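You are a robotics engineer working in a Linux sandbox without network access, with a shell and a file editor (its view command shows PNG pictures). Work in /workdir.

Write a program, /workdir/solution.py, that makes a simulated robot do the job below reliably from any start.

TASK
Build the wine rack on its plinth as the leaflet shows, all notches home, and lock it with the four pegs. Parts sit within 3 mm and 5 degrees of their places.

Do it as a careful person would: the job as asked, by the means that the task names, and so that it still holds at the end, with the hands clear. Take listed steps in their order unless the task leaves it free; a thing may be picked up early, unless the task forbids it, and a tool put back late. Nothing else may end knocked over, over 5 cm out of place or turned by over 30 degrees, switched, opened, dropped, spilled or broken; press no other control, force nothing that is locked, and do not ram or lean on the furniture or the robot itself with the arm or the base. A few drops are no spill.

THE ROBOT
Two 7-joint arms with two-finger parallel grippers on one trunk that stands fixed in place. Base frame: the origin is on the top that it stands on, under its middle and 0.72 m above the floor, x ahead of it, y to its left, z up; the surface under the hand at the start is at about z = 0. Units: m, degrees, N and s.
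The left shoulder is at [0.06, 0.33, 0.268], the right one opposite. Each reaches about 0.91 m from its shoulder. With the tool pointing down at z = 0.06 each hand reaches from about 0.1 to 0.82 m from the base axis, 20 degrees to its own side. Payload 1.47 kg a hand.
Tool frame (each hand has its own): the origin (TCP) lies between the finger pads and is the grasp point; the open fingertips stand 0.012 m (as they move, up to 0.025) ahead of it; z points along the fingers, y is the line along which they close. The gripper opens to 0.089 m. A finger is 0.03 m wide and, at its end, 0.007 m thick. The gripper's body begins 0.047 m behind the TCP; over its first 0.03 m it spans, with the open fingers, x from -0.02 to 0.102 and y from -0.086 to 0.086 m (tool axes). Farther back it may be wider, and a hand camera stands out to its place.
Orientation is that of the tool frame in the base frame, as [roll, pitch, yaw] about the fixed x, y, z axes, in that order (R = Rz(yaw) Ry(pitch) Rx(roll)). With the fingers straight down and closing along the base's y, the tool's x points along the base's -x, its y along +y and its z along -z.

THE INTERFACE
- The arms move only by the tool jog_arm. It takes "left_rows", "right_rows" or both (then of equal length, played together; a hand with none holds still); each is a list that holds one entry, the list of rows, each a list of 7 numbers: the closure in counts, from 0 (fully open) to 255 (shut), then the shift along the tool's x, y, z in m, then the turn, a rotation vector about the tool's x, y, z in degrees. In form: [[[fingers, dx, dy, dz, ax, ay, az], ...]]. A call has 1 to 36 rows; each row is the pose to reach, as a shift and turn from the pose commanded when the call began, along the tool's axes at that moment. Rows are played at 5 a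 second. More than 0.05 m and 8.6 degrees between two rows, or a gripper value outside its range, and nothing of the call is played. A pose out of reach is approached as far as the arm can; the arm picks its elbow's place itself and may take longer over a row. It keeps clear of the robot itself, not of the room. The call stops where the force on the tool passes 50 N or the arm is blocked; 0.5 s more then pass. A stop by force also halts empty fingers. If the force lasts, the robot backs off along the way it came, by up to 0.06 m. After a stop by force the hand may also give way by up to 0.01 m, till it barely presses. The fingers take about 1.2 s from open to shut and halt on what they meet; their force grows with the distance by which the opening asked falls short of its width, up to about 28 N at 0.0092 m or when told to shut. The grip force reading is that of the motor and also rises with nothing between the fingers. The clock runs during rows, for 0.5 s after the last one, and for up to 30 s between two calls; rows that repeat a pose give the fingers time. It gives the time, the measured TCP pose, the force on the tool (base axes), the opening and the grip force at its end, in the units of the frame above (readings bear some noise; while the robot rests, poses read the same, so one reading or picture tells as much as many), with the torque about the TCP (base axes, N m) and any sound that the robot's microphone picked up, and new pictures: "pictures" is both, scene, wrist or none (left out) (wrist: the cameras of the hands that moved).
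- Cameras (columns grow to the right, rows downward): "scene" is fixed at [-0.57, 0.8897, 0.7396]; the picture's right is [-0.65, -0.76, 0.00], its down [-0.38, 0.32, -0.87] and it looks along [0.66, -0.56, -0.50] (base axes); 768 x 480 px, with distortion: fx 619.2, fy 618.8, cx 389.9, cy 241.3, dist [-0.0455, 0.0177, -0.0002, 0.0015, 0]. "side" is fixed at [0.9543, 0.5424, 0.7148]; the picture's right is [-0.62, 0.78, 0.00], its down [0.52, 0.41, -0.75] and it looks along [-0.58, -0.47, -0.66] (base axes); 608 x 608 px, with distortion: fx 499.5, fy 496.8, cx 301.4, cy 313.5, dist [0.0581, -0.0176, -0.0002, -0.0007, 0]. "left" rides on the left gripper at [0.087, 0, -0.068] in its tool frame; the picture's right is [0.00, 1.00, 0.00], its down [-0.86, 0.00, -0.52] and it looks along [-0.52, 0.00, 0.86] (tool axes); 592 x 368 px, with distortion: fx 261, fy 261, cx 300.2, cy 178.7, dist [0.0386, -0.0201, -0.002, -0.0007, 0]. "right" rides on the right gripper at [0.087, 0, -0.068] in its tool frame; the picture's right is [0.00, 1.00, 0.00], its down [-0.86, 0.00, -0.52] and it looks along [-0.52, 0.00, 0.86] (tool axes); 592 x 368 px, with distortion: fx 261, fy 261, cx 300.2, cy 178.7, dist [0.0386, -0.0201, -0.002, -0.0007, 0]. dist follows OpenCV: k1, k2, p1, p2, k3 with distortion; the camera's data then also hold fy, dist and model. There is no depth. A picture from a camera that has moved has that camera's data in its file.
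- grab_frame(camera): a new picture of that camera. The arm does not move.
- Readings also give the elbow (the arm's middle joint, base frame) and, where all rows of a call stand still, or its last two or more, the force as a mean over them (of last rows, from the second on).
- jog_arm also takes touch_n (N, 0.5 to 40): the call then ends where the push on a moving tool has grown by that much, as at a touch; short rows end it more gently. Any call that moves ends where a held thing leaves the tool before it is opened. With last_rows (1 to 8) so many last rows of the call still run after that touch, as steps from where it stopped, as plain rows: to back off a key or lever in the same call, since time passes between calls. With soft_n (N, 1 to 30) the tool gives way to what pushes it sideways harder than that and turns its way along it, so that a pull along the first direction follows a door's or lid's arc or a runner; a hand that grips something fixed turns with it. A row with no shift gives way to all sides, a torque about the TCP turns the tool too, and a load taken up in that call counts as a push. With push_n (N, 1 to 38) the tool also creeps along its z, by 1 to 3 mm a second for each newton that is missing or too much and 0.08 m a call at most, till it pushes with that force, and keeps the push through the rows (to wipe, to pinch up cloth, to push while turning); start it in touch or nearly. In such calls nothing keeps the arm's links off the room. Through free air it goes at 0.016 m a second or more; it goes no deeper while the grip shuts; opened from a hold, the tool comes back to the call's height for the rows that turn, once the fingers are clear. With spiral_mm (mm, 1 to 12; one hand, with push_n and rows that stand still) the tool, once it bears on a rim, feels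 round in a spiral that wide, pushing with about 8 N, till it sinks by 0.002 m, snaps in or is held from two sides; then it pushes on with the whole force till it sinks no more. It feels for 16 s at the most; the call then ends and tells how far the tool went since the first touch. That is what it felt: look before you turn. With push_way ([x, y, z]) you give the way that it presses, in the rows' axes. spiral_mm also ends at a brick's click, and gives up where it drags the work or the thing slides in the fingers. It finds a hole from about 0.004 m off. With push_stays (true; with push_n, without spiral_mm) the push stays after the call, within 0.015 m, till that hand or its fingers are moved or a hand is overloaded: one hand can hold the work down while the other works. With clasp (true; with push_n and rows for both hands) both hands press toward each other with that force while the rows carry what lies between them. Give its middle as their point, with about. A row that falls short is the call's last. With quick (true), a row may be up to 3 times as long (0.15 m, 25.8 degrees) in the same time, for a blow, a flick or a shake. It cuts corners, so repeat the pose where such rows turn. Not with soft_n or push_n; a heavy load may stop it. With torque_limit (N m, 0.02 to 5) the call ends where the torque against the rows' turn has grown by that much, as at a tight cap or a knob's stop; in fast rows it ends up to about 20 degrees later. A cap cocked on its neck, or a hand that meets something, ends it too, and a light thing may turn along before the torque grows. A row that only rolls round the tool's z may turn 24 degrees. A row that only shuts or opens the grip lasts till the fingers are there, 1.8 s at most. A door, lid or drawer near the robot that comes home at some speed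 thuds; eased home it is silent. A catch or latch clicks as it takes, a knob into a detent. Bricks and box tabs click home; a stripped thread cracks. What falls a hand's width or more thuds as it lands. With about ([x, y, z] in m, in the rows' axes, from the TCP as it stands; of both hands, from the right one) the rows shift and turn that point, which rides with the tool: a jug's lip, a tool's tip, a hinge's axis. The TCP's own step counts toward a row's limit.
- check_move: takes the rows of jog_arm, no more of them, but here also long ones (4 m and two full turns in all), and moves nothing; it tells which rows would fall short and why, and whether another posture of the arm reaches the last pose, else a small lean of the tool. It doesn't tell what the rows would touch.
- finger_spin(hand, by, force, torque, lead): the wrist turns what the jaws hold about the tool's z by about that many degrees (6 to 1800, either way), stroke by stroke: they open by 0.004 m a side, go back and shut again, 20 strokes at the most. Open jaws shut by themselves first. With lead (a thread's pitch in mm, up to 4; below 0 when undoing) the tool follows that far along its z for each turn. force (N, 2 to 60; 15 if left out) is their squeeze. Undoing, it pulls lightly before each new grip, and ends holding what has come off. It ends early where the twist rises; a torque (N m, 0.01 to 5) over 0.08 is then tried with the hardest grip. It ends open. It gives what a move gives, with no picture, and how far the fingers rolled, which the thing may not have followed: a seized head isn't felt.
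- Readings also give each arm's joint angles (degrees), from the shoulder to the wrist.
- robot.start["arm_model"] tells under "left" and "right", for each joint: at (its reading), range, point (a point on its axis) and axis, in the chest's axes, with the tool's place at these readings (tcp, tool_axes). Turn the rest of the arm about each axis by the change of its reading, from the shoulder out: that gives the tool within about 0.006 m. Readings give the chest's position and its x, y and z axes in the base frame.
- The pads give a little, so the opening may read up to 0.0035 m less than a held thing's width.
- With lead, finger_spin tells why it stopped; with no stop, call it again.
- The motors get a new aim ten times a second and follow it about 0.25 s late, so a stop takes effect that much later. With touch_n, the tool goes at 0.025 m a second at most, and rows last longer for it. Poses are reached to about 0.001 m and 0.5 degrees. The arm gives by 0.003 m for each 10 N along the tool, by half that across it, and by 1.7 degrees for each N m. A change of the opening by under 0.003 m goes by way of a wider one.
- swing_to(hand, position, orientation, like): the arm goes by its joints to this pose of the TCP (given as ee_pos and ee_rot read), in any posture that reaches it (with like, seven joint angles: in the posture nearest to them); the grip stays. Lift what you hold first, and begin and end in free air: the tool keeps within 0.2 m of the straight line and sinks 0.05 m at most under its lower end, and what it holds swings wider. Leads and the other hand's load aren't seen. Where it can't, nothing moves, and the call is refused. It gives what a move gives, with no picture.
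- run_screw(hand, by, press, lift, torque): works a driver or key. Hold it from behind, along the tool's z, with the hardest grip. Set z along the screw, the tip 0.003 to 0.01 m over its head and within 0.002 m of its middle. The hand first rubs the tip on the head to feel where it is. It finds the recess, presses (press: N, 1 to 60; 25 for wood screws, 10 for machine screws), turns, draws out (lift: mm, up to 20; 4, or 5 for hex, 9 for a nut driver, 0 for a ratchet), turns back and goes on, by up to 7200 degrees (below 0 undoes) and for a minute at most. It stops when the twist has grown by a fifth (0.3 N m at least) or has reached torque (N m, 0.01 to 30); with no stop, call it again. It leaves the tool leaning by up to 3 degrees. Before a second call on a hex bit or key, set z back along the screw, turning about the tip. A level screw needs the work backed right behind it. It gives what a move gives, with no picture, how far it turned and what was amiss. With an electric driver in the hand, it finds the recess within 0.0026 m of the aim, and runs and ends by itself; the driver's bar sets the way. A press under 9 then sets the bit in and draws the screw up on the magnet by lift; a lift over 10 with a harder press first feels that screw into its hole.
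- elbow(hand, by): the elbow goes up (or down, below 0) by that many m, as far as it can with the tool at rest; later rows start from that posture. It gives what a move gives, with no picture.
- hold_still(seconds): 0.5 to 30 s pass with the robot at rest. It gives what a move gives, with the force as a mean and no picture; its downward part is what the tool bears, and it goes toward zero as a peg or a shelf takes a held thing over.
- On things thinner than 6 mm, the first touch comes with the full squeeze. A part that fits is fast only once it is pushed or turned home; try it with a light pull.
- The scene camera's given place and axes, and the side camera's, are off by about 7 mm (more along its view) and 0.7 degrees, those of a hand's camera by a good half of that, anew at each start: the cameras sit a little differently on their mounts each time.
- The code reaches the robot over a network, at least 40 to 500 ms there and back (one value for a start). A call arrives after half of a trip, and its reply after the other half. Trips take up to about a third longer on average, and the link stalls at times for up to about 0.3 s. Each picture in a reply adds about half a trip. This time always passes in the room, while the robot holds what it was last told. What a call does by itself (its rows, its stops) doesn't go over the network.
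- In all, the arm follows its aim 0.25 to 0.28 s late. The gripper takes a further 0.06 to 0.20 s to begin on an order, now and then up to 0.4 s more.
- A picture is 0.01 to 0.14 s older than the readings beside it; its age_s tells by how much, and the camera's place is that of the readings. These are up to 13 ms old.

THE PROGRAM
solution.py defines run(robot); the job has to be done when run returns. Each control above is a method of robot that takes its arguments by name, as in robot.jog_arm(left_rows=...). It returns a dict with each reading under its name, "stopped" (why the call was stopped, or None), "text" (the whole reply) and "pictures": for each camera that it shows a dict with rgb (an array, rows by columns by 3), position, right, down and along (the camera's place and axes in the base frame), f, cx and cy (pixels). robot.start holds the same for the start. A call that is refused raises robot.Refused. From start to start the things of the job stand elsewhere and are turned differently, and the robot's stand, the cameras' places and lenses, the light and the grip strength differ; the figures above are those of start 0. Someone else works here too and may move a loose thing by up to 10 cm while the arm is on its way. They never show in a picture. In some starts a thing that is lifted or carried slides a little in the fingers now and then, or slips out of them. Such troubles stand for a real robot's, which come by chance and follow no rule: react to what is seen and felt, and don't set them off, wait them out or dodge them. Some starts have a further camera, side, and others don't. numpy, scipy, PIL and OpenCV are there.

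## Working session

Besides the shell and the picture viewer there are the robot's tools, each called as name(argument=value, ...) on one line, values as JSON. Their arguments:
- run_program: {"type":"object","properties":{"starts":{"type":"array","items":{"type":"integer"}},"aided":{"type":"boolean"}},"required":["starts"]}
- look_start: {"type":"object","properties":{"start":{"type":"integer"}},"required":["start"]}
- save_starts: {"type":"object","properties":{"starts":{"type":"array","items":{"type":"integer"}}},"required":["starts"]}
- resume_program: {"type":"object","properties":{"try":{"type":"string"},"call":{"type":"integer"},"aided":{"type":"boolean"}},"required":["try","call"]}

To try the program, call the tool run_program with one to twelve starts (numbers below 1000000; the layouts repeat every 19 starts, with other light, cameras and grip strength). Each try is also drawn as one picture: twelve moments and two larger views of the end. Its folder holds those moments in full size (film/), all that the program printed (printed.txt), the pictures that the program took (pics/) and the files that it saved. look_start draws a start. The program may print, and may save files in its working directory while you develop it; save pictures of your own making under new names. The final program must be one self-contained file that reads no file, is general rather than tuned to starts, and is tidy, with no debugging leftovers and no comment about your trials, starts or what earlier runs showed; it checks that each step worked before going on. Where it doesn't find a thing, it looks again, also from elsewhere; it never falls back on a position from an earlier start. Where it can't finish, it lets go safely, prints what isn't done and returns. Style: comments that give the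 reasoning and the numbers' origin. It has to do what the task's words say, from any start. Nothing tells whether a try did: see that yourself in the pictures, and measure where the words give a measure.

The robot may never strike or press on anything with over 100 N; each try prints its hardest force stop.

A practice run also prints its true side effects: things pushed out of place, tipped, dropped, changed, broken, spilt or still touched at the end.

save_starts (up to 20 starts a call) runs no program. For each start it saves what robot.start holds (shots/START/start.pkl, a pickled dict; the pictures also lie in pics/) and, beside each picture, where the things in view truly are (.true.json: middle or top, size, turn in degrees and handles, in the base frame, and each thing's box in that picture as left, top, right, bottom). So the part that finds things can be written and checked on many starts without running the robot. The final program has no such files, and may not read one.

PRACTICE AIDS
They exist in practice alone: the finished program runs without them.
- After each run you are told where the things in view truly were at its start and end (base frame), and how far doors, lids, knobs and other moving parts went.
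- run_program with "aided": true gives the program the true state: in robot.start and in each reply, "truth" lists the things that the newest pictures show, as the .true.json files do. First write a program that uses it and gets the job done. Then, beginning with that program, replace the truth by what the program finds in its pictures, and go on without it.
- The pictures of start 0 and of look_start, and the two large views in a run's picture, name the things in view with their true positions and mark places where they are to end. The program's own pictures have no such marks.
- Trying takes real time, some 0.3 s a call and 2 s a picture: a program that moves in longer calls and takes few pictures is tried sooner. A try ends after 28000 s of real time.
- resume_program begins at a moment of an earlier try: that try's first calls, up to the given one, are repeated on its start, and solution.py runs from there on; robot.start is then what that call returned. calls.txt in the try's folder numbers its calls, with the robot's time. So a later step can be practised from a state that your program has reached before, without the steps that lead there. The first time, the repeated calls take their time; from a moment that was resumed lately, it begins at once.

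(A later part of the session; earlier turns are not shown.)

```bash
cd /workdir && wc -l src/*.py dev/*.py && cat dev/build.sh
```

```text
    85 src/10_math.py
    91 src/20_kin.py
   208 src/30_shapes.py
   355 src/40_motion.py
   303 src/50_sight.py
   151 src/55_find.py
   202 src/60_watch.py
   237 src/70_plan.py
   172 src/80_work.py
   108 src/85_build.py
    38 dev/ba0.py
    27 dev/base0.py
    33 dev/base1.py
    34 dev/cal.py
    10 dev/chk_pegs.py
    13 dev/chk_survey.py
     8 dev/draw.py
  1912 dev/k.py
    22 dev/kin0.py
    18 dev/mast.py
    21 dev/ortho.py
    21 dev/plan_all.py
    13 dev/plan_pegs.py
    13 dev/refresh_lay.py
    11 dev/sheet.py
    33 dev/sim_plan.py
   162 dev/tr.py
    24 dev/why.py
     9 dev/x_build.py
    71 dev/x_common.py
    18 dev/x_exp.py
     8 dev/x_survey.py
  4431 total
#!/bin/bash
# build.sh extra.py -> solution.py = src/*.py + extra ; dev/k.py = src only
cd /workdir; cat src/[0-8]*.py > dev/k.py; cat dev/k.py "$@" > solution.py
```

```bash
cd /workdir && cat src/00*.py src/10_math.py src/20_kin.py src/30_shapes.py
```

```text
import collections
import contextlib
import functools
import itertools
import math

import cv2
import numpy as np
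from scipy.linalg import block_diag
from scipy.spatial.transform import Rotation

X, Y, Z = np.eye(3)
HANDS = ("left", "right")


# ---------------------------------------------------------------- poses
# A pose is a 4 x 4 matrix; lengths are in metres, angles in degrees unless a name says otherwise.

def pose(position=(0, 0, 0), rotation=np.eye(3)):
    t = np.eye(4)
    t[:3, :3], t[:3, 3] = rotation, position
    return t


def shift(x=0.0, y=0.0, z=0.0):
    return pose((x, y, z))


def turn(axis, degrees):
    return pose(rotation=cv2.Rodrigues(np.asarray(axis, float) * math.radians(degrees))[0])


def twist(v):
    """The pose for a small motion: v holds a shift and a rotation vector in radians."""
    return pose(v[:3], cv2.Rodrigues(np.array(v[3:], float))[0])


def untwist(t):
    return np.r_[t[:3, 3], Rotation.from_matrix(t[:3, :3]).as_rotvec()]


def inverse(t):
    return pose(-t[:3, :3].T @ t[:3, 3], t[:3, :3].T)


def apply(t, points):
    return np.asarray(points, float) @ t[:3, :3].T + t[:3, 3]


def apply_all(poses, points):
    poses = np.asarray(poses)
    return points @ poses[:, :3, :3].transpose(0, 2, 1) + poses[:, None, :3, 3]


def unit(v):
    return v / np.maximum(np.linalg.norm(v, axis=-1, keepdims=True), 1e-12)


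def flat(x, y, z, yaw):
    return shift(x, y, z) @ turn(Z, yaw)


def yaw_of(t):
    return math.degrees(math.atan2(t[1, 0], t[0, 0]))


def wrap(degrees, period=360.0):
    return (degrees + period / 2) % period - period / 2


def apart(a, b):
    """Distance and angle between two poses."""
    v = untwist(inverse(a) @ b)
    return np.linalg.norm(v[:3]), math.degrees(np.linalg.norm(v[3:]))


def blend(a, b, share):
    return a @ twist(untwist(inverse(a) @ b) * share)


def other(hand):
    return HANDS[1 - HANDS.index(hand)]


DOWN = pose(rotation=np.diag([1.0, -1.0, -1.0]))  # fingers straight down, hand camera toward +x


# ---------------------------------------------------------------- kinematics

def spin(axis, radians):
    """Rotation matrices about one axis for an array of angles."""
    k = np.cross(np.eye(3), axis)
    a = np.asarray(radians)[..., None, None]
    return np.eye(3) + np.sin(a) * k + (1 - np.cos(a)) * (k @ k)


class Arm:
    """One arm's geometry, taken from arm_model and turned back to all joints at zero (stretched upward).

    The robot's own solver lets the elbow drift on long turns, so postures are chosen here, always with
    the elbow in the upright plane through the shoulder (third joint at zero)."""

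    def __init__(self, model, chest):
        self.limits = np.array(model["range"], float)
        t, axes, points = chest, [], []
        for at, point, axis in zip(model["at"], model["point"], model["axis"]):
            axes.append(np.round(t[:3, :3] @ axis))  # at zero each axis lies along one of the base's
            points.append(apply(t, point))
            t = t @ shift(*point) @ turn(unit(np.array(axis)), -at) @ inverse(shift(*point))
        self.axes, self.points = np.array(axes), np.array(points)
        self.tool = pose(apply(t, model["tcp"]), np.round(t[:3, :3] @ np.array(model["tool_axes"]).T))
        self.shoulder = self.points[1]
        self.upper, self.fore = self.points[3] - self.points[1], self.points[5] - self.points[3]
        self.offset, _, self.length = self.tool[:3, 3] - self.points[5]

    def links(self, q):
        """For postures (n, 7): how each link has moved from its place at zero, (n, 7, 4, 4)."""
        q = np.radians(np.atleast_2d(q))
        out, t = np.zeros((len(q), 7, 4, 4)), np.eye(4)
        for j in range(7):
            step = np.tile(np.eye(4), (len(q), 1, 1))
            step[:, :3, :3] = spin(self.axes[j], q[:, j])
            step[:, :3, 3] = self.points[j] - step[:, :3, :3] @ self.points[j]
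            out[:, j] = t = t @ step
        return out

    def forward(self, q):
        return self.links(q)[:, 6] @ self.tool

    def _reach(self, wrist):
        """First, second and fourth joint (radians) for wrist centres, and the cosine of the elbow's bend."""
        d = wrist - self.shoulder
        a, b = np.linalg.norm(self.upper), np.linalg.norm(self.fore)
        lean_a, lean_b = math.atan2(self.upper[0], self.upper[2]), math.atan2(self.fore[0], self.fore[2])
        cosine = ((d ** 2).sum(-1) - a * a - b * b) / (2 * a * b)
        bend = np.arccos(np.clip(cosine, -1, 1))
        lift = np.arctan2(np.hypot(d[..., 0], d[..., 1]), d[..., 2])
        lift = lift - np.arctan2(b * np.sin(bend), a + b * np.cos(bend))
        return np.arctan2(d[..., 1], d[..., 0]), lift - lean_a, bend + lean_a - lean_b, cosine

    def postures(self, tool):
        """All postures for a tool pose that keep clear of joint ends and singular places.

        The wrist centre lies on a circle round the tool's axis; it is right where the forearm lies in
        the plane of that axis and the centre, which a scan round the circle finds."""
        r, z = tool[:3, :3], tool[:3, 2]

        def trial(angle):
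            out = np.cos(angle)[:, None] * r[:, 0] + np.sin(angle)[:, None] * r[:, 1]
            q1, q2, q4, cosine = self._reach(tool[:3, 3] - self.length * z - self.offset * out)
            forearm = np.c_[np.sin(q2 + q4) * np.cos(q1), np.sin(q2 + q4) * np.sin(q1), np.cos(q2 + q4)]
            across = np.cos(angle)[:, None] * r[:, 1] - np.sin(angle)[:, None] * r[:, 0]
            return (forearm * across).sum(1), q1, q2, q4, cosine, forearm, out, across

        angle = np.linspace(-np.pi, np.pi, 121) + 1e-4
        miss = trial(angle)[0]
        i = np.flatnonzero(miss[:-1] * miss[1:] < 0)
        angle = angle[i] + (angle[1] - angle[0]) * miss[i] / (miss[i] - miss[i + 1])
        miss, q1, q2, q4, cosine, forearm, out, across = trial(angle)
        level = np.c_[-np.sin(q1), np.cos(q1), 0 * q1]
        q5 = np.arctan2((np.cross(level, across) * forearm).sum(1), (level * across).sum(1))
        q6 = np.arctan2(-(forearm * out).sum(1), forearm @ z)
        q7 = math.atan2(self.tool[1, 0], self.tool[0, 0]) + angle
        q = np.degrees(np.c_[q1, q2, 0 * q1, q4, q5, q6, -q7]) * self.axes.sum(1)
        q[:, 6] = wrap(q[:, 6])
        good = (cosine < 0.965) & (cosine > -1) & (abs(miss) < 0.01) & (abs(q[:, 5]) > 12)  # elbow bent by 15
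        good &= abs(q[:, 4]) < 130  # with the forearm rolled right over, swing_to often finds no way
        good &= ((q > self.limits[:, 0] + 6) & (q < self.limits[:, 1] - 6)).all(1)
        return q[good]

    def posture(self, tool, near=None):
        """The posture nearest to another, else the one with the least rolled forearm; None out of reach."""
        found = self.postures(tool)
        if not len(found):
            return None
        return found[np.argmin(abs(found[:, 4]) if near is None else abs(found - near).sum(1))]


# ---------------------------------------------------------------- the things
# All sizes were measured in rectified close-ups from the hand cameras. A wooden part has x along it, y across
# its thickness and z up, with the origin in the middle of its lower side.

THICK = 0.014
NOTCH_WIDTH, NOTCH_DEPTH = 0.0146, 0.0105
RAIL_SPAN, SIDE_SPAN = 0.148, 0.065  # from the middle to the notches, on a rail and on the short parts
PLINTH_TOP, GROOVE_FLOOR = 0.021, 0.013
HOLDER_FLOOR = 0.006
PEG_SHAFT, PEG_HEAD, PEG_RADIUS = 0.040, 0.014, 0.009
LEAFLET_UP = np.array([0, 0.5, 0.866])


def line_marks(a, b, face, other_face, step):
    """Marks along a straight edge: rows of point, direction and the normals of the two faces that meet there."""
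    a, b = np.array(a, float), np.array(b, float)
    count = max(2, round(np.linalg.norm(b - a) / step))
    return [np.r_[a + (b - a) * (i + 0.7) / (count + 0.4), unit(b - a), face, other_face] for i in range(count)]


def prism_marks(outline, y0, y1, step):
    """Marks on the edges of an outline in x and z (counter-clockwise) that is drawn out from y0 to y1."""
    corners = np.array([(x, 0.0, z) for x, z in outline])
    normals = np.cross(Y, unit(np.roll(corners, -1, 0) - corners))
    marks = []
    for a, b, normal, before in zip(corners, np.roll(corners, -1, 0), normals, np.roll(normals, 1, 0)):
        marks += line_marks(a + y0 * Y, b + y0 * Y, normal, -Y, step)
        marks += line_marks(a + y1 * Y, b + y1 * Y, normal, Y, step)
        if normal @ before < 0.9:  # a real corner, not a facet of a curve
            marks += line_marks(a + y0 * Y, a + y1 * Y, normal, before, min(step, (y1 - y0) / 3))
    return marks


def box_marks(box, step):
    x0, x1, y0, y1, z0, z1 = box
    return prism_marks([(x0, z0), (x1, z0), (x1, z1), (x0, z1)], y0, y1, step)


def hole_marks(x, y, z, radius=0.004):
    outward = [np.array([math.cos(a), math.sin(a), 0]) for a in np.arange(8) * np.pi / 4]
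    return [np.r_[np.array([x, y, z]) + radius * d, np.cross(Z, d), Z, -d] for d in outward]


class Shape:
    """A kind of thing: its colour, marks on its edges for the cameras, and boxes that fill it."""

    def __init__(self, name, colour, marks, boxes):
        self.name, self.colour, self.marks = name, colour, np.array(marks)
        self.boxes = np.array(boxes, float).reshape(-1, 3, 2)
        self.low, self.high = self.boxes[..., 0].min(0), self.boxes[..., 1].max(0)
        self.middle, self.bounds = (self.low + self.high) / 2, np.c_[self.low, self.high]

    def marks_from(self, eye):
        return self.marks[(((eye - self.marks[:, :3])[:, None] * self.marks[:, 6:].reshape(-1, 2, 3)).sum(2) > 0).any(1)]

    def distance(self, points):
        """Distance of points in the shape's own frame from it, below zero inside."""
        over = np.maximum(self.boxes[..., 0] - points[..., None, :], points[..., None, :] - self.boxes[..., 1])
        return (np.linalg.norm(np.maximum(over, 0), axis=-1) + np.minimum(over.max(-1), 0)).min(-1)

    def balls(self):
        """Balls (x, y, z, radius) that stand for the part while it is carried."""
        xs = np.linspace(self.low[0] + 0.006, self.high[0] - 0.006, round(self.high[0] / 0.009))
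        zs = np.linspace(0.006, self.high[2] - 0.006, round(self.high[2] / 0.02) + 1)
        points = np.array([(x, 0, z) for x in xs for z in zs])
        points = points[self.distance(points) < 0]
        return np.c_[points, np.full(len(points), THICK / 2)]


class Peg(Shape):
    """Round about z, with the origin under the head and the tip toward -z."""

    OUTLINE = np.array([(0, -0.0395), (0.0024, -0.0395), (0.0036, -0.030), (0.0036, 0), (PEG_RADIUS, 0),
                        (PEG_RADIUS, 0.0115), (0.0065, PEG_HEAD), (0, PEG_HEAD)])  # radius and height

    def __init__(self):
        head = [(-x, x, -y, y, 0, z) for x, y, z in ((0.0084, 0.0032, 0.0115), (0.0032, 0.0084, 0.0115),
                                                     (0.0063, 0.0063, 0.0115), (0.0046, 0.0046, PEG_HEAD))]
        super().__init__("peg", "yellow", [], [(-0.0025, 0.0025, -0.0025, 0.0025, -PEG_SHAFT, 0)] + head)

    def marks_from(self, eye):
        """A round thing's outline moves with the eye: two lines along shaft and head, and stretches of the rims."""
        toward = unit(eye * (1, 1, 0))
        side, marks = np.cross(Z, toward), []
        if np.linalg.norm(eye[:2]) > 0.3 * abs(eye[2]):  # seen end on, the lines shrink to nothing
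            for ((r0, z0), (r1, z1)), s in itertools.product(self.OUTLINE[[[1, 2], [2, 3], [4, 5]]], (side, -side)):
                marks += line_marks(r0 * s + z0 * Z, r1 * s + z1 * Z, toward, unit(s - 0.5 * toward), 0.003)
        normals = unit(np.diff(self.OUTLINE, axis=0)[:, ::-1] * (1, -1))
        for i in (1, 4, 5, 6):
            for angle in np.linspace(0, 2 * np.pi, 8 if i == 1 else 18, endpoint=False):
                section = np.array([toward * math.cos(angle) + side * math.sin(angle), Z])
                point, faces = self.OUTLINE[i] @ section, normals[i - 1:i + 1] @ section
                if np.prod(faces @ (eye - point)) < 0:  # one face shows and the other does not
                    marks.append(np.r_[point, np.cross(Z, section[0]), faces.ravel()])
        return np.reshape(marks, (-1, 12))

    def balls(self):
        return np.array([(0, 0, 0.007, 0.009)] + [(0, 0, z, 0.0037) for z in np.linspace(-0.036, -0.004, 6)])


def wooden_part(name, colour, half, height, span, below, above, bevel=False, scallops=(), holes=False):
    """A board of the kit, from its half length and height and what is cut into it."""
    a, b = span - NOTCH_WIDTH / 2, span + NOTCH_WIDTH / 2
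    lower = [(a, 0), (a, NOTCH_DEPTH), (b, NOTCH_DEPTH), (b, 0)] if below else []
    upper = [(b, height), (b, height - NOTCH_DEPTH), (a, height - NOTCH_DEPTH), (a, height)] if above else []
    end = [(half, 0), (half, height - 0.010), (half - 0.0118, height)] if bevel else [(half, 0), (half, height)]
    right = lower + end + upper
    radius, rim = 0.0408, 0.0353  # a scallop is 70.6 mm wide and 20.3 mm deep
    arcs = [(c + x, height - 0.0203 + radius - math.sqrt(radius ** 2 - x * x))
            for c in scallops for x in np.linspace(rim, -rim, 7)]
    marks = prism_marks(right + arcs + [(-x, z) for x, z in right[::-1]], -THICK / 2, THICK / 2, 0.008)
    web = (NOTCH_DEPTH * below, height - NOTCH_DEPTH * above)
    pieces = [(-a, a, 0, height - 0.020 * bool(scallops))]
    for s in (-1, 1):
        pieces += [(*sorted((s * a, s * b)), *web), (*sorted((s * b, s * half)), 0, height - 0.005 * bevel)]
        if scallops:
            pieces += [(*sorted((s * x0, s * x1)), 0, z) for x0, x1, z in
                       ((0.0353, 0.0538, height), (0.025, 0.064, 0.032), (0.1244, a, height), (0.114, a, 0.032))]
        if holes:
            marks += hole_marks(s * span, 0, web[1])
    return Shape(name, colour, marks, [(x0, x1, -THICK / 2, THICK / 2, z0, z1) for x0, x1, z0, z1 in pieces])


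def plinth_shape():
    """x runs along the rails. The grooves are 15 x 181 mm."""
    marks = box_marks((-0.178, 0.178, -0.104, 0.104, 0, PLINTH_TOP), 0.012)
    boxes = [(-0.178, 0.178, -0.104, 0.104, 0, GROOVE_FLOOR), (-0.1404, 0.1404, -0.104, 0.104, 0, PLINTH_TOP)]
    for s in (-1, 1):
        boxes += [(*sorted((s * 0.1556, s * 0.178)), -0.104, 0.104, 0, PLINTH_TOP),
                  (-0.178, 0.178, *sorted((s * 0.0906, s * 0.104)), 0, PLINTH_TOP)]
        for t in (-1, 1):
            x, y = s * RAIL_SPAN, t * 0.0906
            marks += line_marks((x - 0.0076, y, PLINTH_TOP), (x + 0.0076, y, PLINTH_TOP), Z, -t * Y, 0.005)
    return Shape("plinth", "yellow", marks, boxes)


def leaflet_shape():
    """A 423 x 305 mm board that leans back (toward +y) at 60 degrees from its lower edge, on a foot."""
    up = LEAFLET_UP
    face, half, top = np.cross(X, up), 0.2115 * X, 0.305 * up
    marks = line_marks(-half, half, face, -up, 0.02) + line_marks(top - half, top + half, face, up, 0.02)
    marks += line_marks(half, top + half, face, X, 0.02) + line_marks(-half, top - half, face, -X, 0.02)
    boxes = [(-0.212, 0.212, z * 0.577, 0.192 - 0.13 * z, z, z + 0.0102) for z in np.arange(26) * 0.0102]
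    return Shape("leaflet", "white", marks, boxes)


def bench_shape():
    """The table (1.30 x 0.78 m) with the wall at its +x end and the 0.15 m partition along its +y side.

    Behind the partition there is another table, whose things are lower than it."""
    marks = line_marks((-0.65, -0.391, 0), (0.65, -0.391, 0), Z, -Y, 0.04)
    marks += line_marks((-0.65, 0.391, 0), (0.65, 0.391, 0), Z, Y, 0.04)
    marks += line_marks((-0.65, -0.391, 0), (-0.65, 0.391, 0), Z, -X, 0.04)
    marks += line_marks((0.65, -0.391, 0), (0.65, 0.391, 0), Z, X, 0.04)
    return Shape("bench", "table", marks, [(-0.65, 0.65, -0.391, 0.391, -0.2, 0), (-0.65, 0.66, 0.391, 0.41, 0, 0.15),
                                           (0.68, 1.0, -2, 2, -0.2, 2), (-0.65, 0.66, 0.41, 1.0, -0.2, 0.0)])


def holder_shape(name, slots, pitch, lug_at, lug_top):
    """A plate with two rows of lugs (16 mm wide, at y = +-lug_at) between which parts stand."""
    half, side = (slots - 1) * pitch / 2 + 0.016, lug_at + 0.008
    boxes = [(-half, half, -side, side, 0, HOLDER_FLOOR)]
    walls = [-half] + [(i - (slots - 1) / 2) * pitch + s * 0.0082 for i in range(slots) for s in (-1, 1)] + [half]
    boxes += [(x0, x1, y - 0.008, y + 0.008, HOLDER_FLOOR, lug_top)
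              for x0, x1 in zip(walls[::2], walls[1::2]) for y in (-lug_at, lug_at)]
    marks = box_marks(boxes[0], 0.015) + [m for b in boxes[1:] for m in box_marks(b, 0.02) if m[2] > lug_top - 1e-6]
    return Shape(name, "grey", marks, boxes)


RUNNER = wooden_part("runner", "red", 0.090, 0.030, SIDE_SPAN, False, True)
PANEL = wooden_part("side panel", "red", 0.090, 0.106, SIDE_SPAN, True, True)
BAR = wooden_part("top bar", "brown", 0.090, 0.034, SIDE_SPAN, True, False, bevel=True, holes=True)
RAIL = wooden_part("rail", "yellow", 0.172, 0.044, RAIL_SPAN, True, True, scallops=(0.0891, 0, -0.0891), holes=True)
PEG, PLINTH, LEAFLET, BENCH = Peg(), plinth_shape(), leaflet_shape(), bench_shape()
BLOCK = Shape("peg block", "grey", box_marks((-0.1, 0.1, -0.014, 0.014, 0, 0.032), 0.012),
              [(-0.1, 0.1, -0.014, 0.014, 0, 0.032)])
HOLDERS = (holder_shape("rail holder", 6, 0.042, 0.092, 0.017), holder_shape("bar holder", 4, 0.042, 0.042, 0.014),
           holder_shape("panel holder", 4, 0.052, 0.042, 0.028))
LAYERS = (RUNNER, RAIL, PANEL, RAIL, PANEL, RAIL, BAR)  # steps 2 to 8 of the leaflet, two parts each


class Body:
    """One thing in the room. Once it is built in, it has the plinth as its base and moves with that."""

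    def __init__(self, shape, where, base=None):
        self.shape, self.base, self.pose = shape, base, where

    @property
    def pose(self):
        return self.on_base if self.base is None else self.base.pose @ self.on_base

    @pose.setter
    def pose(self, where):
        self.on_base = where if self.base is None else inverse(self.base.pose) @ where

    @property
    def middle(self):
        return apply(self.pose, self.shape.middle)

    def distance(self, points):
        return self.shape.distance(apply(inverse(self.pose), points))

    def __str__(self):
        return "%s at (%.3f, %.3f, %.3f)" % (self.shape.name, *self.middle)cat: 'src/00*.py': No such file or directory
```

```bash
cd /workdir && cat src/40_motion.py
```

```text
# ---------------------------------------------------------------- the robot's own shape, as balls (x, y, z, radius)

OPEN = 0.0888
# The camera mast between the arms: foot, bracket and the pole that leans backward.
MAST = np.array([(0, 0, z, r) for z, r in ((0.008, 0.052), (0.034, 0.051), (0.06, 0.04))]
                + [(x, y, 0.09, 0.016) for x in np.arange(-0.009, 0.06, 0.016) for y in (-0.017, 0, 0.017)]
                + [(x, 0, 0.095, 0.04) for x in (-0.1, -0.07, -0.04)]
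                + [(-0.26 * (z - 0.12), 0, z, 0.03) for z in np.arange(0.12, 0.8, 0.035)])


def tip_ahead(gap):
    """How far the fingertips stand ahead of the TCP: each swings on a 55 mm link, upright at an 18 mm gap."""
    return math.sqrt(0.055 ** 2 - (gap / 2 - 0.009) ** 2) - 0.0299


def counts_for(gap):
    return float(np.clip(255 * (1 - gap / 0.089), 0, 255))


def finger_boxes(gap):
    """Pads (7 mm thick), their backs (13 mm) and the knuckles, in the tool's frame."""
    tip, g = tip_ahead(gap), gap / 2
    sizes = ((0.016, g, g + 0.007, tip - 0.040, tip), (0.010, g, g + 0.013, tip - 0.040, tip - 0.011),
             (0.015, g + 0.002, g + 0.018, tip - 0.070, tip - 0.037), (0.009, g + 0.01, g + 0.036, tip - 0.07, tip - 0.046))
    return np.array([[(-x, x), sorted((s * y0, s * y1)), (z0, z1)] for x, y0, y1, z0, z1 in sizes for s in (-1, 1)])


@functools.lru_cache(64)
def hand_balls(gap):
    tip, g = tip_ahead(gap), gap / 2
    balls = [(0.092, 0, -0.083, 0.024), (0.06, 0, -0.105, 0.014), (-0.045, 0, -0.09, 0.023), (-0.045, 0, -0.11, 0.023)]
    for s in (-1, 1):
        balls += [(x, s * (g + 0.0035), tip - back, 0.0035) for x in (-0.012, -0.004, 0.004, 0.012)
                  for back in (0.0035, 0.011, 0.02, 0.03)]
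        balls += [(x, s * (g + 0.007), tip - back, 0.0065) for x in (-0.004, 0.004) for back in (0.016, 0.026, 0.036)]
        balls += [(x, s * (g + 0.010), tip - back, 0.010) for x in (-0.006, 0.006) for back in (0.047, 0.06)]
        balls += [(0, s * (g + 0.026), tip - 0.058, 0.011), (0, s * (0.042 + 0.6 * g), -0.045, 0.018)]
        balls += [(x, s * y, -0.062, 0.018) for x in (-0.013, 0.013) for y in (0.013, 0.039)]
        balls += [(0, s * 0.021, z, 0.037) for z in (-0.095, -0.135)]
    return np.array(balls)


def arm_balls(arm):
    """Balls on the links at zero, and the link of each. The joint housings bulge to one side by up to 0.13 m."""
    shoulder, elbow, wrist = arm.points[[1, 3, 5]]
    rows = [(0, shoulder, 0, (0.01, -0.07), 0, 0.058), (1, shoulder, 0, (0, -0.072), 0.065, 0.053),
            (1, shoulder, 0, (0, -0.06), 0.125, 0.053), (1, shoulder, 0, (0,), 0.185, 0.050),
            (2, shoulder, 0.015, (0,), 0.24, 0.050), (2, elbow, 0, (0.01, -0.04, -0.08), 0, 0.052),
            (3, elbow, -0.045, (0, -0.07), 0.045, 0.052), (3, elbow, -0.0775, (0, -0.04), 0.095, 0.052),
            (4, wrist, 0, (0,), -0.18, 0.046), (4, wrist, 0, (0.01,), -0.125, 0.046), (4, wrist, 0, (0.035,), -0.065, 0.047),
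            (4, wrist, 0, (0, 0.05), 0, 0.047), (5, wrist, -0.04, (0,), 0, 0.046), (5, wrist, -0.076, (0,), -0.01, 0.05),
            (5, wrist, -0.076, (0,), 0.04, 0.045), (5, wrist, -0.076, (0,), 0.085, 0.05)]
    balls = np.array([(link, *(origin + (x, y, z)), r) for link, origin, x, ys, z, r in rows for y in ys])
    return balls[:, 1:], balls[:, 0].astype(int)


def column_balls(arm):
    """A shoulder and the column under it, with its flange and the plugs behind it."""
    x, y, _ = arm.shoulder
    return np.array([(x, y, z, 0.052) for z in np.arange(0.02, 0.24, 0.035)] + [(x - 0.07, y, 0.02, 0.03), (*arm.shoulder, 0.07)]
                    + [(x + 0.052 * math.cos(a), y + 0.052 * math.sin(a), 0, 0.013) for a in np.arange(0, 6.2, 0.35)])


def between_balls(centres, radii, balls):
    """Least gap of each set of balls (n, m, 3) from fixed balls."""
    square = (centres ** 2).sum(-1)[..., None] + (balls[:, :3] ** 2).sum(-1) - 2 * centres @ balls[:, :3].T
    return (np.sqrt(np.maximum(square, 0)) - radii[:, None] - balls[:, 3]).min((1, 2))


class Trouble(Exception):
    """A step did not work; the text says what was seen or felt."""


class Mover:
    """Moves the arms through a room of known bodies without touching them."""

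    ROOM = 0.022  # kept free on the way: the balls' fit, the bodies' places and the arm's lag are each good to 7 mm

    def __init__(self, robot):
        self.robot, self.last = robot, robot.start
        chest = pose(robot.start["chest position"], np.round(robot.start["chest axes"]).T)
        self.arms = {h: Arm(robot.start["arm_model"][h], chest) for h in HANDS}
        self.arm_balls = {h: arm_balls(self.arms[h]) for h in HANDS}
        # The robot itself stops a hand up to 14 mm short of the other arm's column, but not of its own.
        self.fixed = {h: np.vstack([MAST, column_balls(self.arms[h]), column_balls(self.arms[other(h)]) + (0, 0, 0, 0.012)])
                      for h in HANDS}
        self.counts = {h: counts_for(self.gap(h)) for h in HANDS}
        self.held = {h: None for h in HANDS}  # (body, its pose in the tool's frame)
        self.bodies = []
        self.shunned = []  # (hand, posture) that were planned for and did not work out
        self.random = np.random.default_rng(0)

    # ---- readings

    def tool(self, hand):
        rotation = Rotation.from_euler("xyz", self.last[hand + "_ee_rot"], degrees=True).as_matrix()
        return pose(self.last[hand + "_ee_pos"], rotation)

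    def joints(self, hand):
        return np.array(self.last[hand + "_joint angles"], float)

    def gap(self, hand):
        return float(self.last[hand + "_finger_gap"])

    def force(self, hand):
        return np.array(self.last[hand + "_wrist_force"], float)

    # ---- clearance

    def balls(self, hand, postures, gap=None, load=None):
        """Centres (n, m, 3) and radii of an arm's balls, with the hand and its load; and how many are the arm's."""
        links = self.arms[hand].links(postures)
        on_arm, link = self.arm_balls[hand]
        on_tool = hand_balls(self.gap(hand) if gap is None else gap)
        if load is not None:
            carried = load[0].shape.balls
            on_tool = np.vstack([on_tool, np.c_[apply(load[1], carried[:, :3]), carried[:, 3]]])
        tools = links[:, 6] @ self.arms[hand].tool
        centres = [np.einsum("nmij,mj->nmi", links[:, link, :3, :3], on_arm[:, :3]) + links[..., :3, 3][:, link],
                   apply_all(tools, on_tool[:, :3])]
        return np.concatenate(centres, 1), np.r_[on_arm[:, 3], on_tool[:, 3]], len(on_arm)

    def balls_now(self, hand):
        centres, radii, _ = self.balls(hand, self.joints(hand), load=self.held[hand])
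        return np.c_[centres[0], radii]

    def gaps(self, centres, radii, skip=()):
        """The least gap of each set of balls (n, m, 3) from the bodies that are in neither hand; 40 mm at most."""
        least = np.full(len(centres), 0.04)
        low, high = centres.min((0, 1)), centres.max((0, 1))
        middle, span = (low + high) / 2, np.linalg.norm(high - low) / 2 + radii.max() + 0.04
        for body in self.bodies:
            if body in skip or any(h and body is h[0] for h in self.held.values()):
                continue
            where, shape = body.pose, body.shape
            local = (middle - where[:3, 3]) @ where[:3, :3]
            if np.maximum(shape.low - local, local - shape.high).max() < span:
                local = (centres - where[:3, 3]) @ where[:3, :3]
                which, ball = np.nonzero(np.maximum(shape.low - local, local - shape.high).max(-1) < radii + 0.04)
                np.minimum.at(least, which, shape.distance(local[which, ball]) - radii[ball])
        return least

    def clearance(self, hand, postures, gap=None, load=None, skip=(), idle=False, grow=1.0):
        """For each posture the least gap to the bodies, the robot's fixed parts and, with `idle`, the other arm."""
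        centres, radii, on_arm = self.balls(hand, postures, gap, load)
        link = self.arm_balls[hand][1]
        least = self.gaps(centres, radii * grow, (*skip, load and load[0]))
        outer = np.r_[link >= 2, np.ones(len(radii) - on_arm, bool)]
        least = np.minimum(least, between_balls(centres[:, outer], radii[outer] * grow, self.fixed[hand]))
        for own in np.flatnonzero(link <= 1):  # the hand and its load against the arm's own shoulder and upper arm
            gaps = np.linalg.norm(centres[:, on_arm:] - centres[:, own, None], axis=-1) - radii[on_arm:] - radii[own]
            least = np.minimum(least, gaps.min(1))
        if idle:  # 15 mm more, since the robot refuses a way that its own check finds too near
            least = np.minimum(least, between_balls(centres, radii, self.balls_now(other(hand))) - 0.015)
        return least

    # ---- ways by the joints

    @staticmethod
    def steps(a, b):
        """Postures from a to b, about 20 mm apart at the hand."""
        count = int(abs(b - a) @ (0.6, 0.6, 0.5, 0.5, 0.3, 0.3, 0.2) / 1.5) + 2
        return np.linspace(a, b, count)

    def route(self, hand, start, goal, load=None, idle=False):
        """Postures by which to get from one to another with straight joint moves, or None.

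        The direct way is tried first, then ways over raised, drawn-in postures, then over random ones."""
        gaps = functools.partial(self.clearance, hand, load=load, idle=idle)
        ends = gaps(np.array([start, goal]))
        if ends[1] < 0:
            return None
        nodes = [start, goal]
        floors = [min(self.ROOM, end - 0.002) for end in ends]  # a tight end may be left, but not made tighter
        known = {}

        def free(i, j):
            if (i, j) not in known:
                way = self.steps(nodes[i], nodes[j])
                along = np.minimum(np.arange(len(way)) / 5, 1)
                need = np.minimum(floors[i] + (self.ROOM - floors[i]) * along, floors[j] + (self.ROOM - floors[j]) * along[::-1])
                known[i, j] = known[j, i] = all((gaps(way[k::4]) >= need[k::4]).all() for k in (2, 0, 1, 3) if k < len(way))
            return known[i, j]

        for attempt in range(4):
            if attempt:
                extra = []
                for share, (lean, bend) in itertools.product((0, 0.5, 1), ((-5, 85), (-25, 115), (-45, 135), (10, 60))):
                    q = start + (goal - start) * share
                    extra.append([q[0], lean, 0, bend, q[4] * (attempt == 1), 180 - lean - bend, q[6]])
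                if attempt > 1:
                    extra = np.array(extra * 2) + self.random.normal(size=(24, 7)) * (25, 12, 0, 12, 10, 20, 50)
                extra = np.clip(extra, self.arms[hand].limits[:, 0] + 8, self.arms[hand].limits[:, 1] - 8)
                extra = extra[gaps(extra) >= self.ROOM]
                nodes += list(extra)
                floors += [self.ROOM] * len(extra)
            for _ in range(40):
                path = self._shortest(np.array(nodes), known)
                if path is None:
                    break
                if all(free(i, j) for i, j in zip(path, path[1:])):
                    return [nodes[i] for i in path]
        return None

    @staticmethod
    def _shortest(nodes, known):
        """The shortest chain from node 0 to node 1 over links that are not known to be blocked."""
        cost = np.linalg.norm((nodes[:, None] - nodes) * (1, 1, 1, 1, 0.5, 0.5, 0.3), axis=-1) + 15
        for (i, j), free in known.items():
            if not free:
                cost[i, j] = np.inf
        total, before = np.r_[0, np.full(len(nodes) - 1, np.inf)], np.zeros(len(nodes), int)
        for _ in range(5):
            reach = total[:, None] + cost
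            better = reach.min(0) < total
            total[better], before[better] = reach.min(0)[better], reach.argmin(0)[better]
        if not np.isfinite(total[1]):
            return None
        path = [1]
        while path[-1]:
            path.append(before[path[-1]])
        return path[::-1]

    def make_way(self, hand, postures, load=None, sight=None):
        """Moves the other arm off the given postures of this one, and off the balls `sight`, if it is near them."""
        idle = other(hand)
        centres, radii, _ = self.balls(hand, postures, load=load)
        big = radii > 0.006
        swept = np.c_[centres[:, big].reshape(-1, 3), np.tile(radii[big], len(centres))]
        swept = swept[np.unique(np.round(swept / 0.025), axis=0, return_index=True)[1]]  # one ball to a 25 mm cell
        if sight is not None:
            swept = np.vstack([swept, sight])

        def room(q):
            return between_balls(*self.balls(idle, q, load=self.held[idle])[:2], swept)

        if room(self.joints(idle))[0] > 0.06:
            return
        self.withdraw(idle)
        now = self.joints(idle)
        rests = np.array([(q1, lean, 0, bend, 0, 180 - lean - bend, np.clip(now[6], -100, 100))
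                          for q1 in range(-110, 111, 20) for lean, bend in ((-40, 125), (-20, 110), (-55, 120), (-25, 75))], float)
        rests = rests[self.clearance(idle, rests, load=self.held[idle]) > 0.03]
        for rest in rests[np.argsort(abs(rests - now).sum(1) / 3000 - np.minimum(room(rests), 0.16))][:6]:
            way = self.route(idle, now, rest, self.held[idle], idle=True)
            if way is not None:
                self.follow(idle, way)
                return

    def go(self, hand, goal, then=(), sight=None, yields=True):
        """Takes an arm to a posture. If the other arm `yields`, it makes way for that and the postures in `then`."""
        load = self.held[hand]
        self.withdraw(hand)
        way = self.route(hand, self.joints(hand), goal, load, idle=not yields)
        if way is not None and yields:
            postures = np.vstack([goal, *then] + [self.steps(a, b)[::2] for a, b in zip(way, way[1:])])
            self.make_way(hand, postures, load, sight)
            room = between_balls(*self.balls(hand, postures, load=load)[:2], self.balls_now(other(hand)))
            if room[:len(then) + 1].min() < 0.015:
                way = None
            elif room.min() < 0.03:
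                way = self.route(hand, self.joints(hand), goal, load, idle=True)
        self.shunned.append((hand, goal))  # stays on the list unless the arm gets there
        if way is None:
            raise Trouble("no free way for the %s arm" % hand)
        self.follow(hand, way)
        self.shunned.pop()

    def withdraw(self, hand):
        """A hand that is close to things first leaves them in a straight line: along the fingers, or a load upward."""
        load, tool = self.held[hand], self.tool(hand)
        best, way = self.clearance(hand, self.joints(hand), load=load)[0] + 0.002, None
        directions = [Z, unit(Z - tool[:3, 2])] if load else [-tool[:3, 2], unit(Z - tool[:3, 2]), Z]
        for distance, direction in itertools.product((0.04, 0.08), directions):
            if best > 0.014:
                break
            postures = self.line_postures(hand, [shift(*(direction * distance * s)) @ tool for s in (0.3, 0.6, 1)], self.joints(hand))
            gaps = [-1] if postures is None else self.clearance(hand, postures, load=load)
            if gaps[-1] > best and min(gaps) > min(best, 0.003) - 0.003:
                best, way = gaps[-1], direction * distance
        if way is not None:
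            self.slide(hand, way, pace=0.015)

    def follow(self, hand, way):
        for a, b in zip(way, way[1:]):
            self._swing(hand, a, b)

    def _swing(self, hand, a, b):
        """One straight joint move, halved until the tool's arc is well inside what swing_to allows."""
        if abs(a - b).max() < 0.3:
            return
        tools = self.arms[hand].forward(np.linspace(a, b, 9))
        arc = tools[:, :3, 3]
        bulge = np.linalg.norm(arc - np.linspace(arc[0], arc[-1], 9), axis=1).max()
        if bulge > 0.12 or arc[:, 2].min() < arc[[0, -1], 2].min() - 0.03:
            self._swing(hand, a, (a + b) / 2)
            self._swing(hand, (a + b) / 2, b)
            return
        angles = Rotation.from_matrix(tools[-1, :3, :3]).as_euler("xyz", degrees=True)
        try:
            self.last = self.robot.swing_to(hand=hand, position=arc[-1].tolist(), orientation=angles.tolist(), like=b.tolist())
        except self.robot.Refused as refusal:
            raise Trouble("the %s arm's swing was refused: %s" % (hand, refusal))
        if self.last["stopped"]:
            raise Trouble("the %s arm's swing stopped: %s" % (hand, self.last["stopped"]))

    # ---- straight moves of the tool

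    def line_postures(self, hand, tools, near=None):
        """Postures that follow tool poses without a jump, or None."""
        out = []
        for tool in tools:
            q = self.arms[hand].posture(tool, out[-1] if out else near)
            if q is None or (out and abs(q - out[-1]).max() > 45):
                return None
            out.append(q)
        return np.array(out)

    def jog(self, hand, changes, **options):
        """Plays changes of the tool's pose (twists from where the call begins). Returns why it ended early, or None."""
        rows = [[self.counts[hand], *v[:3].tolist(), *np.degrees(v[3:]).tolist()] for v in changes]
        self.last = self.robot.jog_arm(**{hand + "_rows": [rows]}, **options)
        return self.last["stopped"] or ("out of reach" if "out of reach" in self.last["text"] else None)

    def step(self, hand, change=np.eye(4), gap=None, pace=0.03, rest=0, **options):
        """Moves the tool straight by a change of pose in its own axes, `pace` metres to a row."""
        if gap is not None:
            self.counts[hand] = counts_for(gap)
        v = untwist(change)
        count = min(36 - rest, max(1, math.ceil(max(np.linalg.norm(v[:3]) / pace, np.linalg.norm(v[3:]) / math.radians(6)))))
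        return self.jog(hand, [v * min(i, count) / count for i in range(1, count + rest + 1)], **options)

    def line(self, hand, target, **options):
        """The same, to a pose. Counting from the measured pose takes out the arm's own lasting error."""
        return self.step(hand, inverse(self.tool(hand)) @ target, **options)

    def slide(self, hand, way, **options):
        """The same, by a shift in the base's axes."""
        return self.line(hand, shift(*way) @ self.tool(hand), **options)

    def creep(self, hand, target, away, distances, **options):
        """Nears a pose in stages, from the direction `away`.

        Each move ends about 0.5 mm off at random, on top of a lasting error. So each stage corrects by ever less
        of what the one before has shown, which comes to the mean of them all."""
        planned = None
        for number, distance in enumerate(distances, 1):
            start = self.tool(hand) if planned is None else blend(planned, self.tool(hand), 1 / number)
            planned = shift(*(away * distance)) @ target
            stopped = self.step(hand, inverse(start) @ planned, **options)
            if stopped:
                return stopped
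        return None
```

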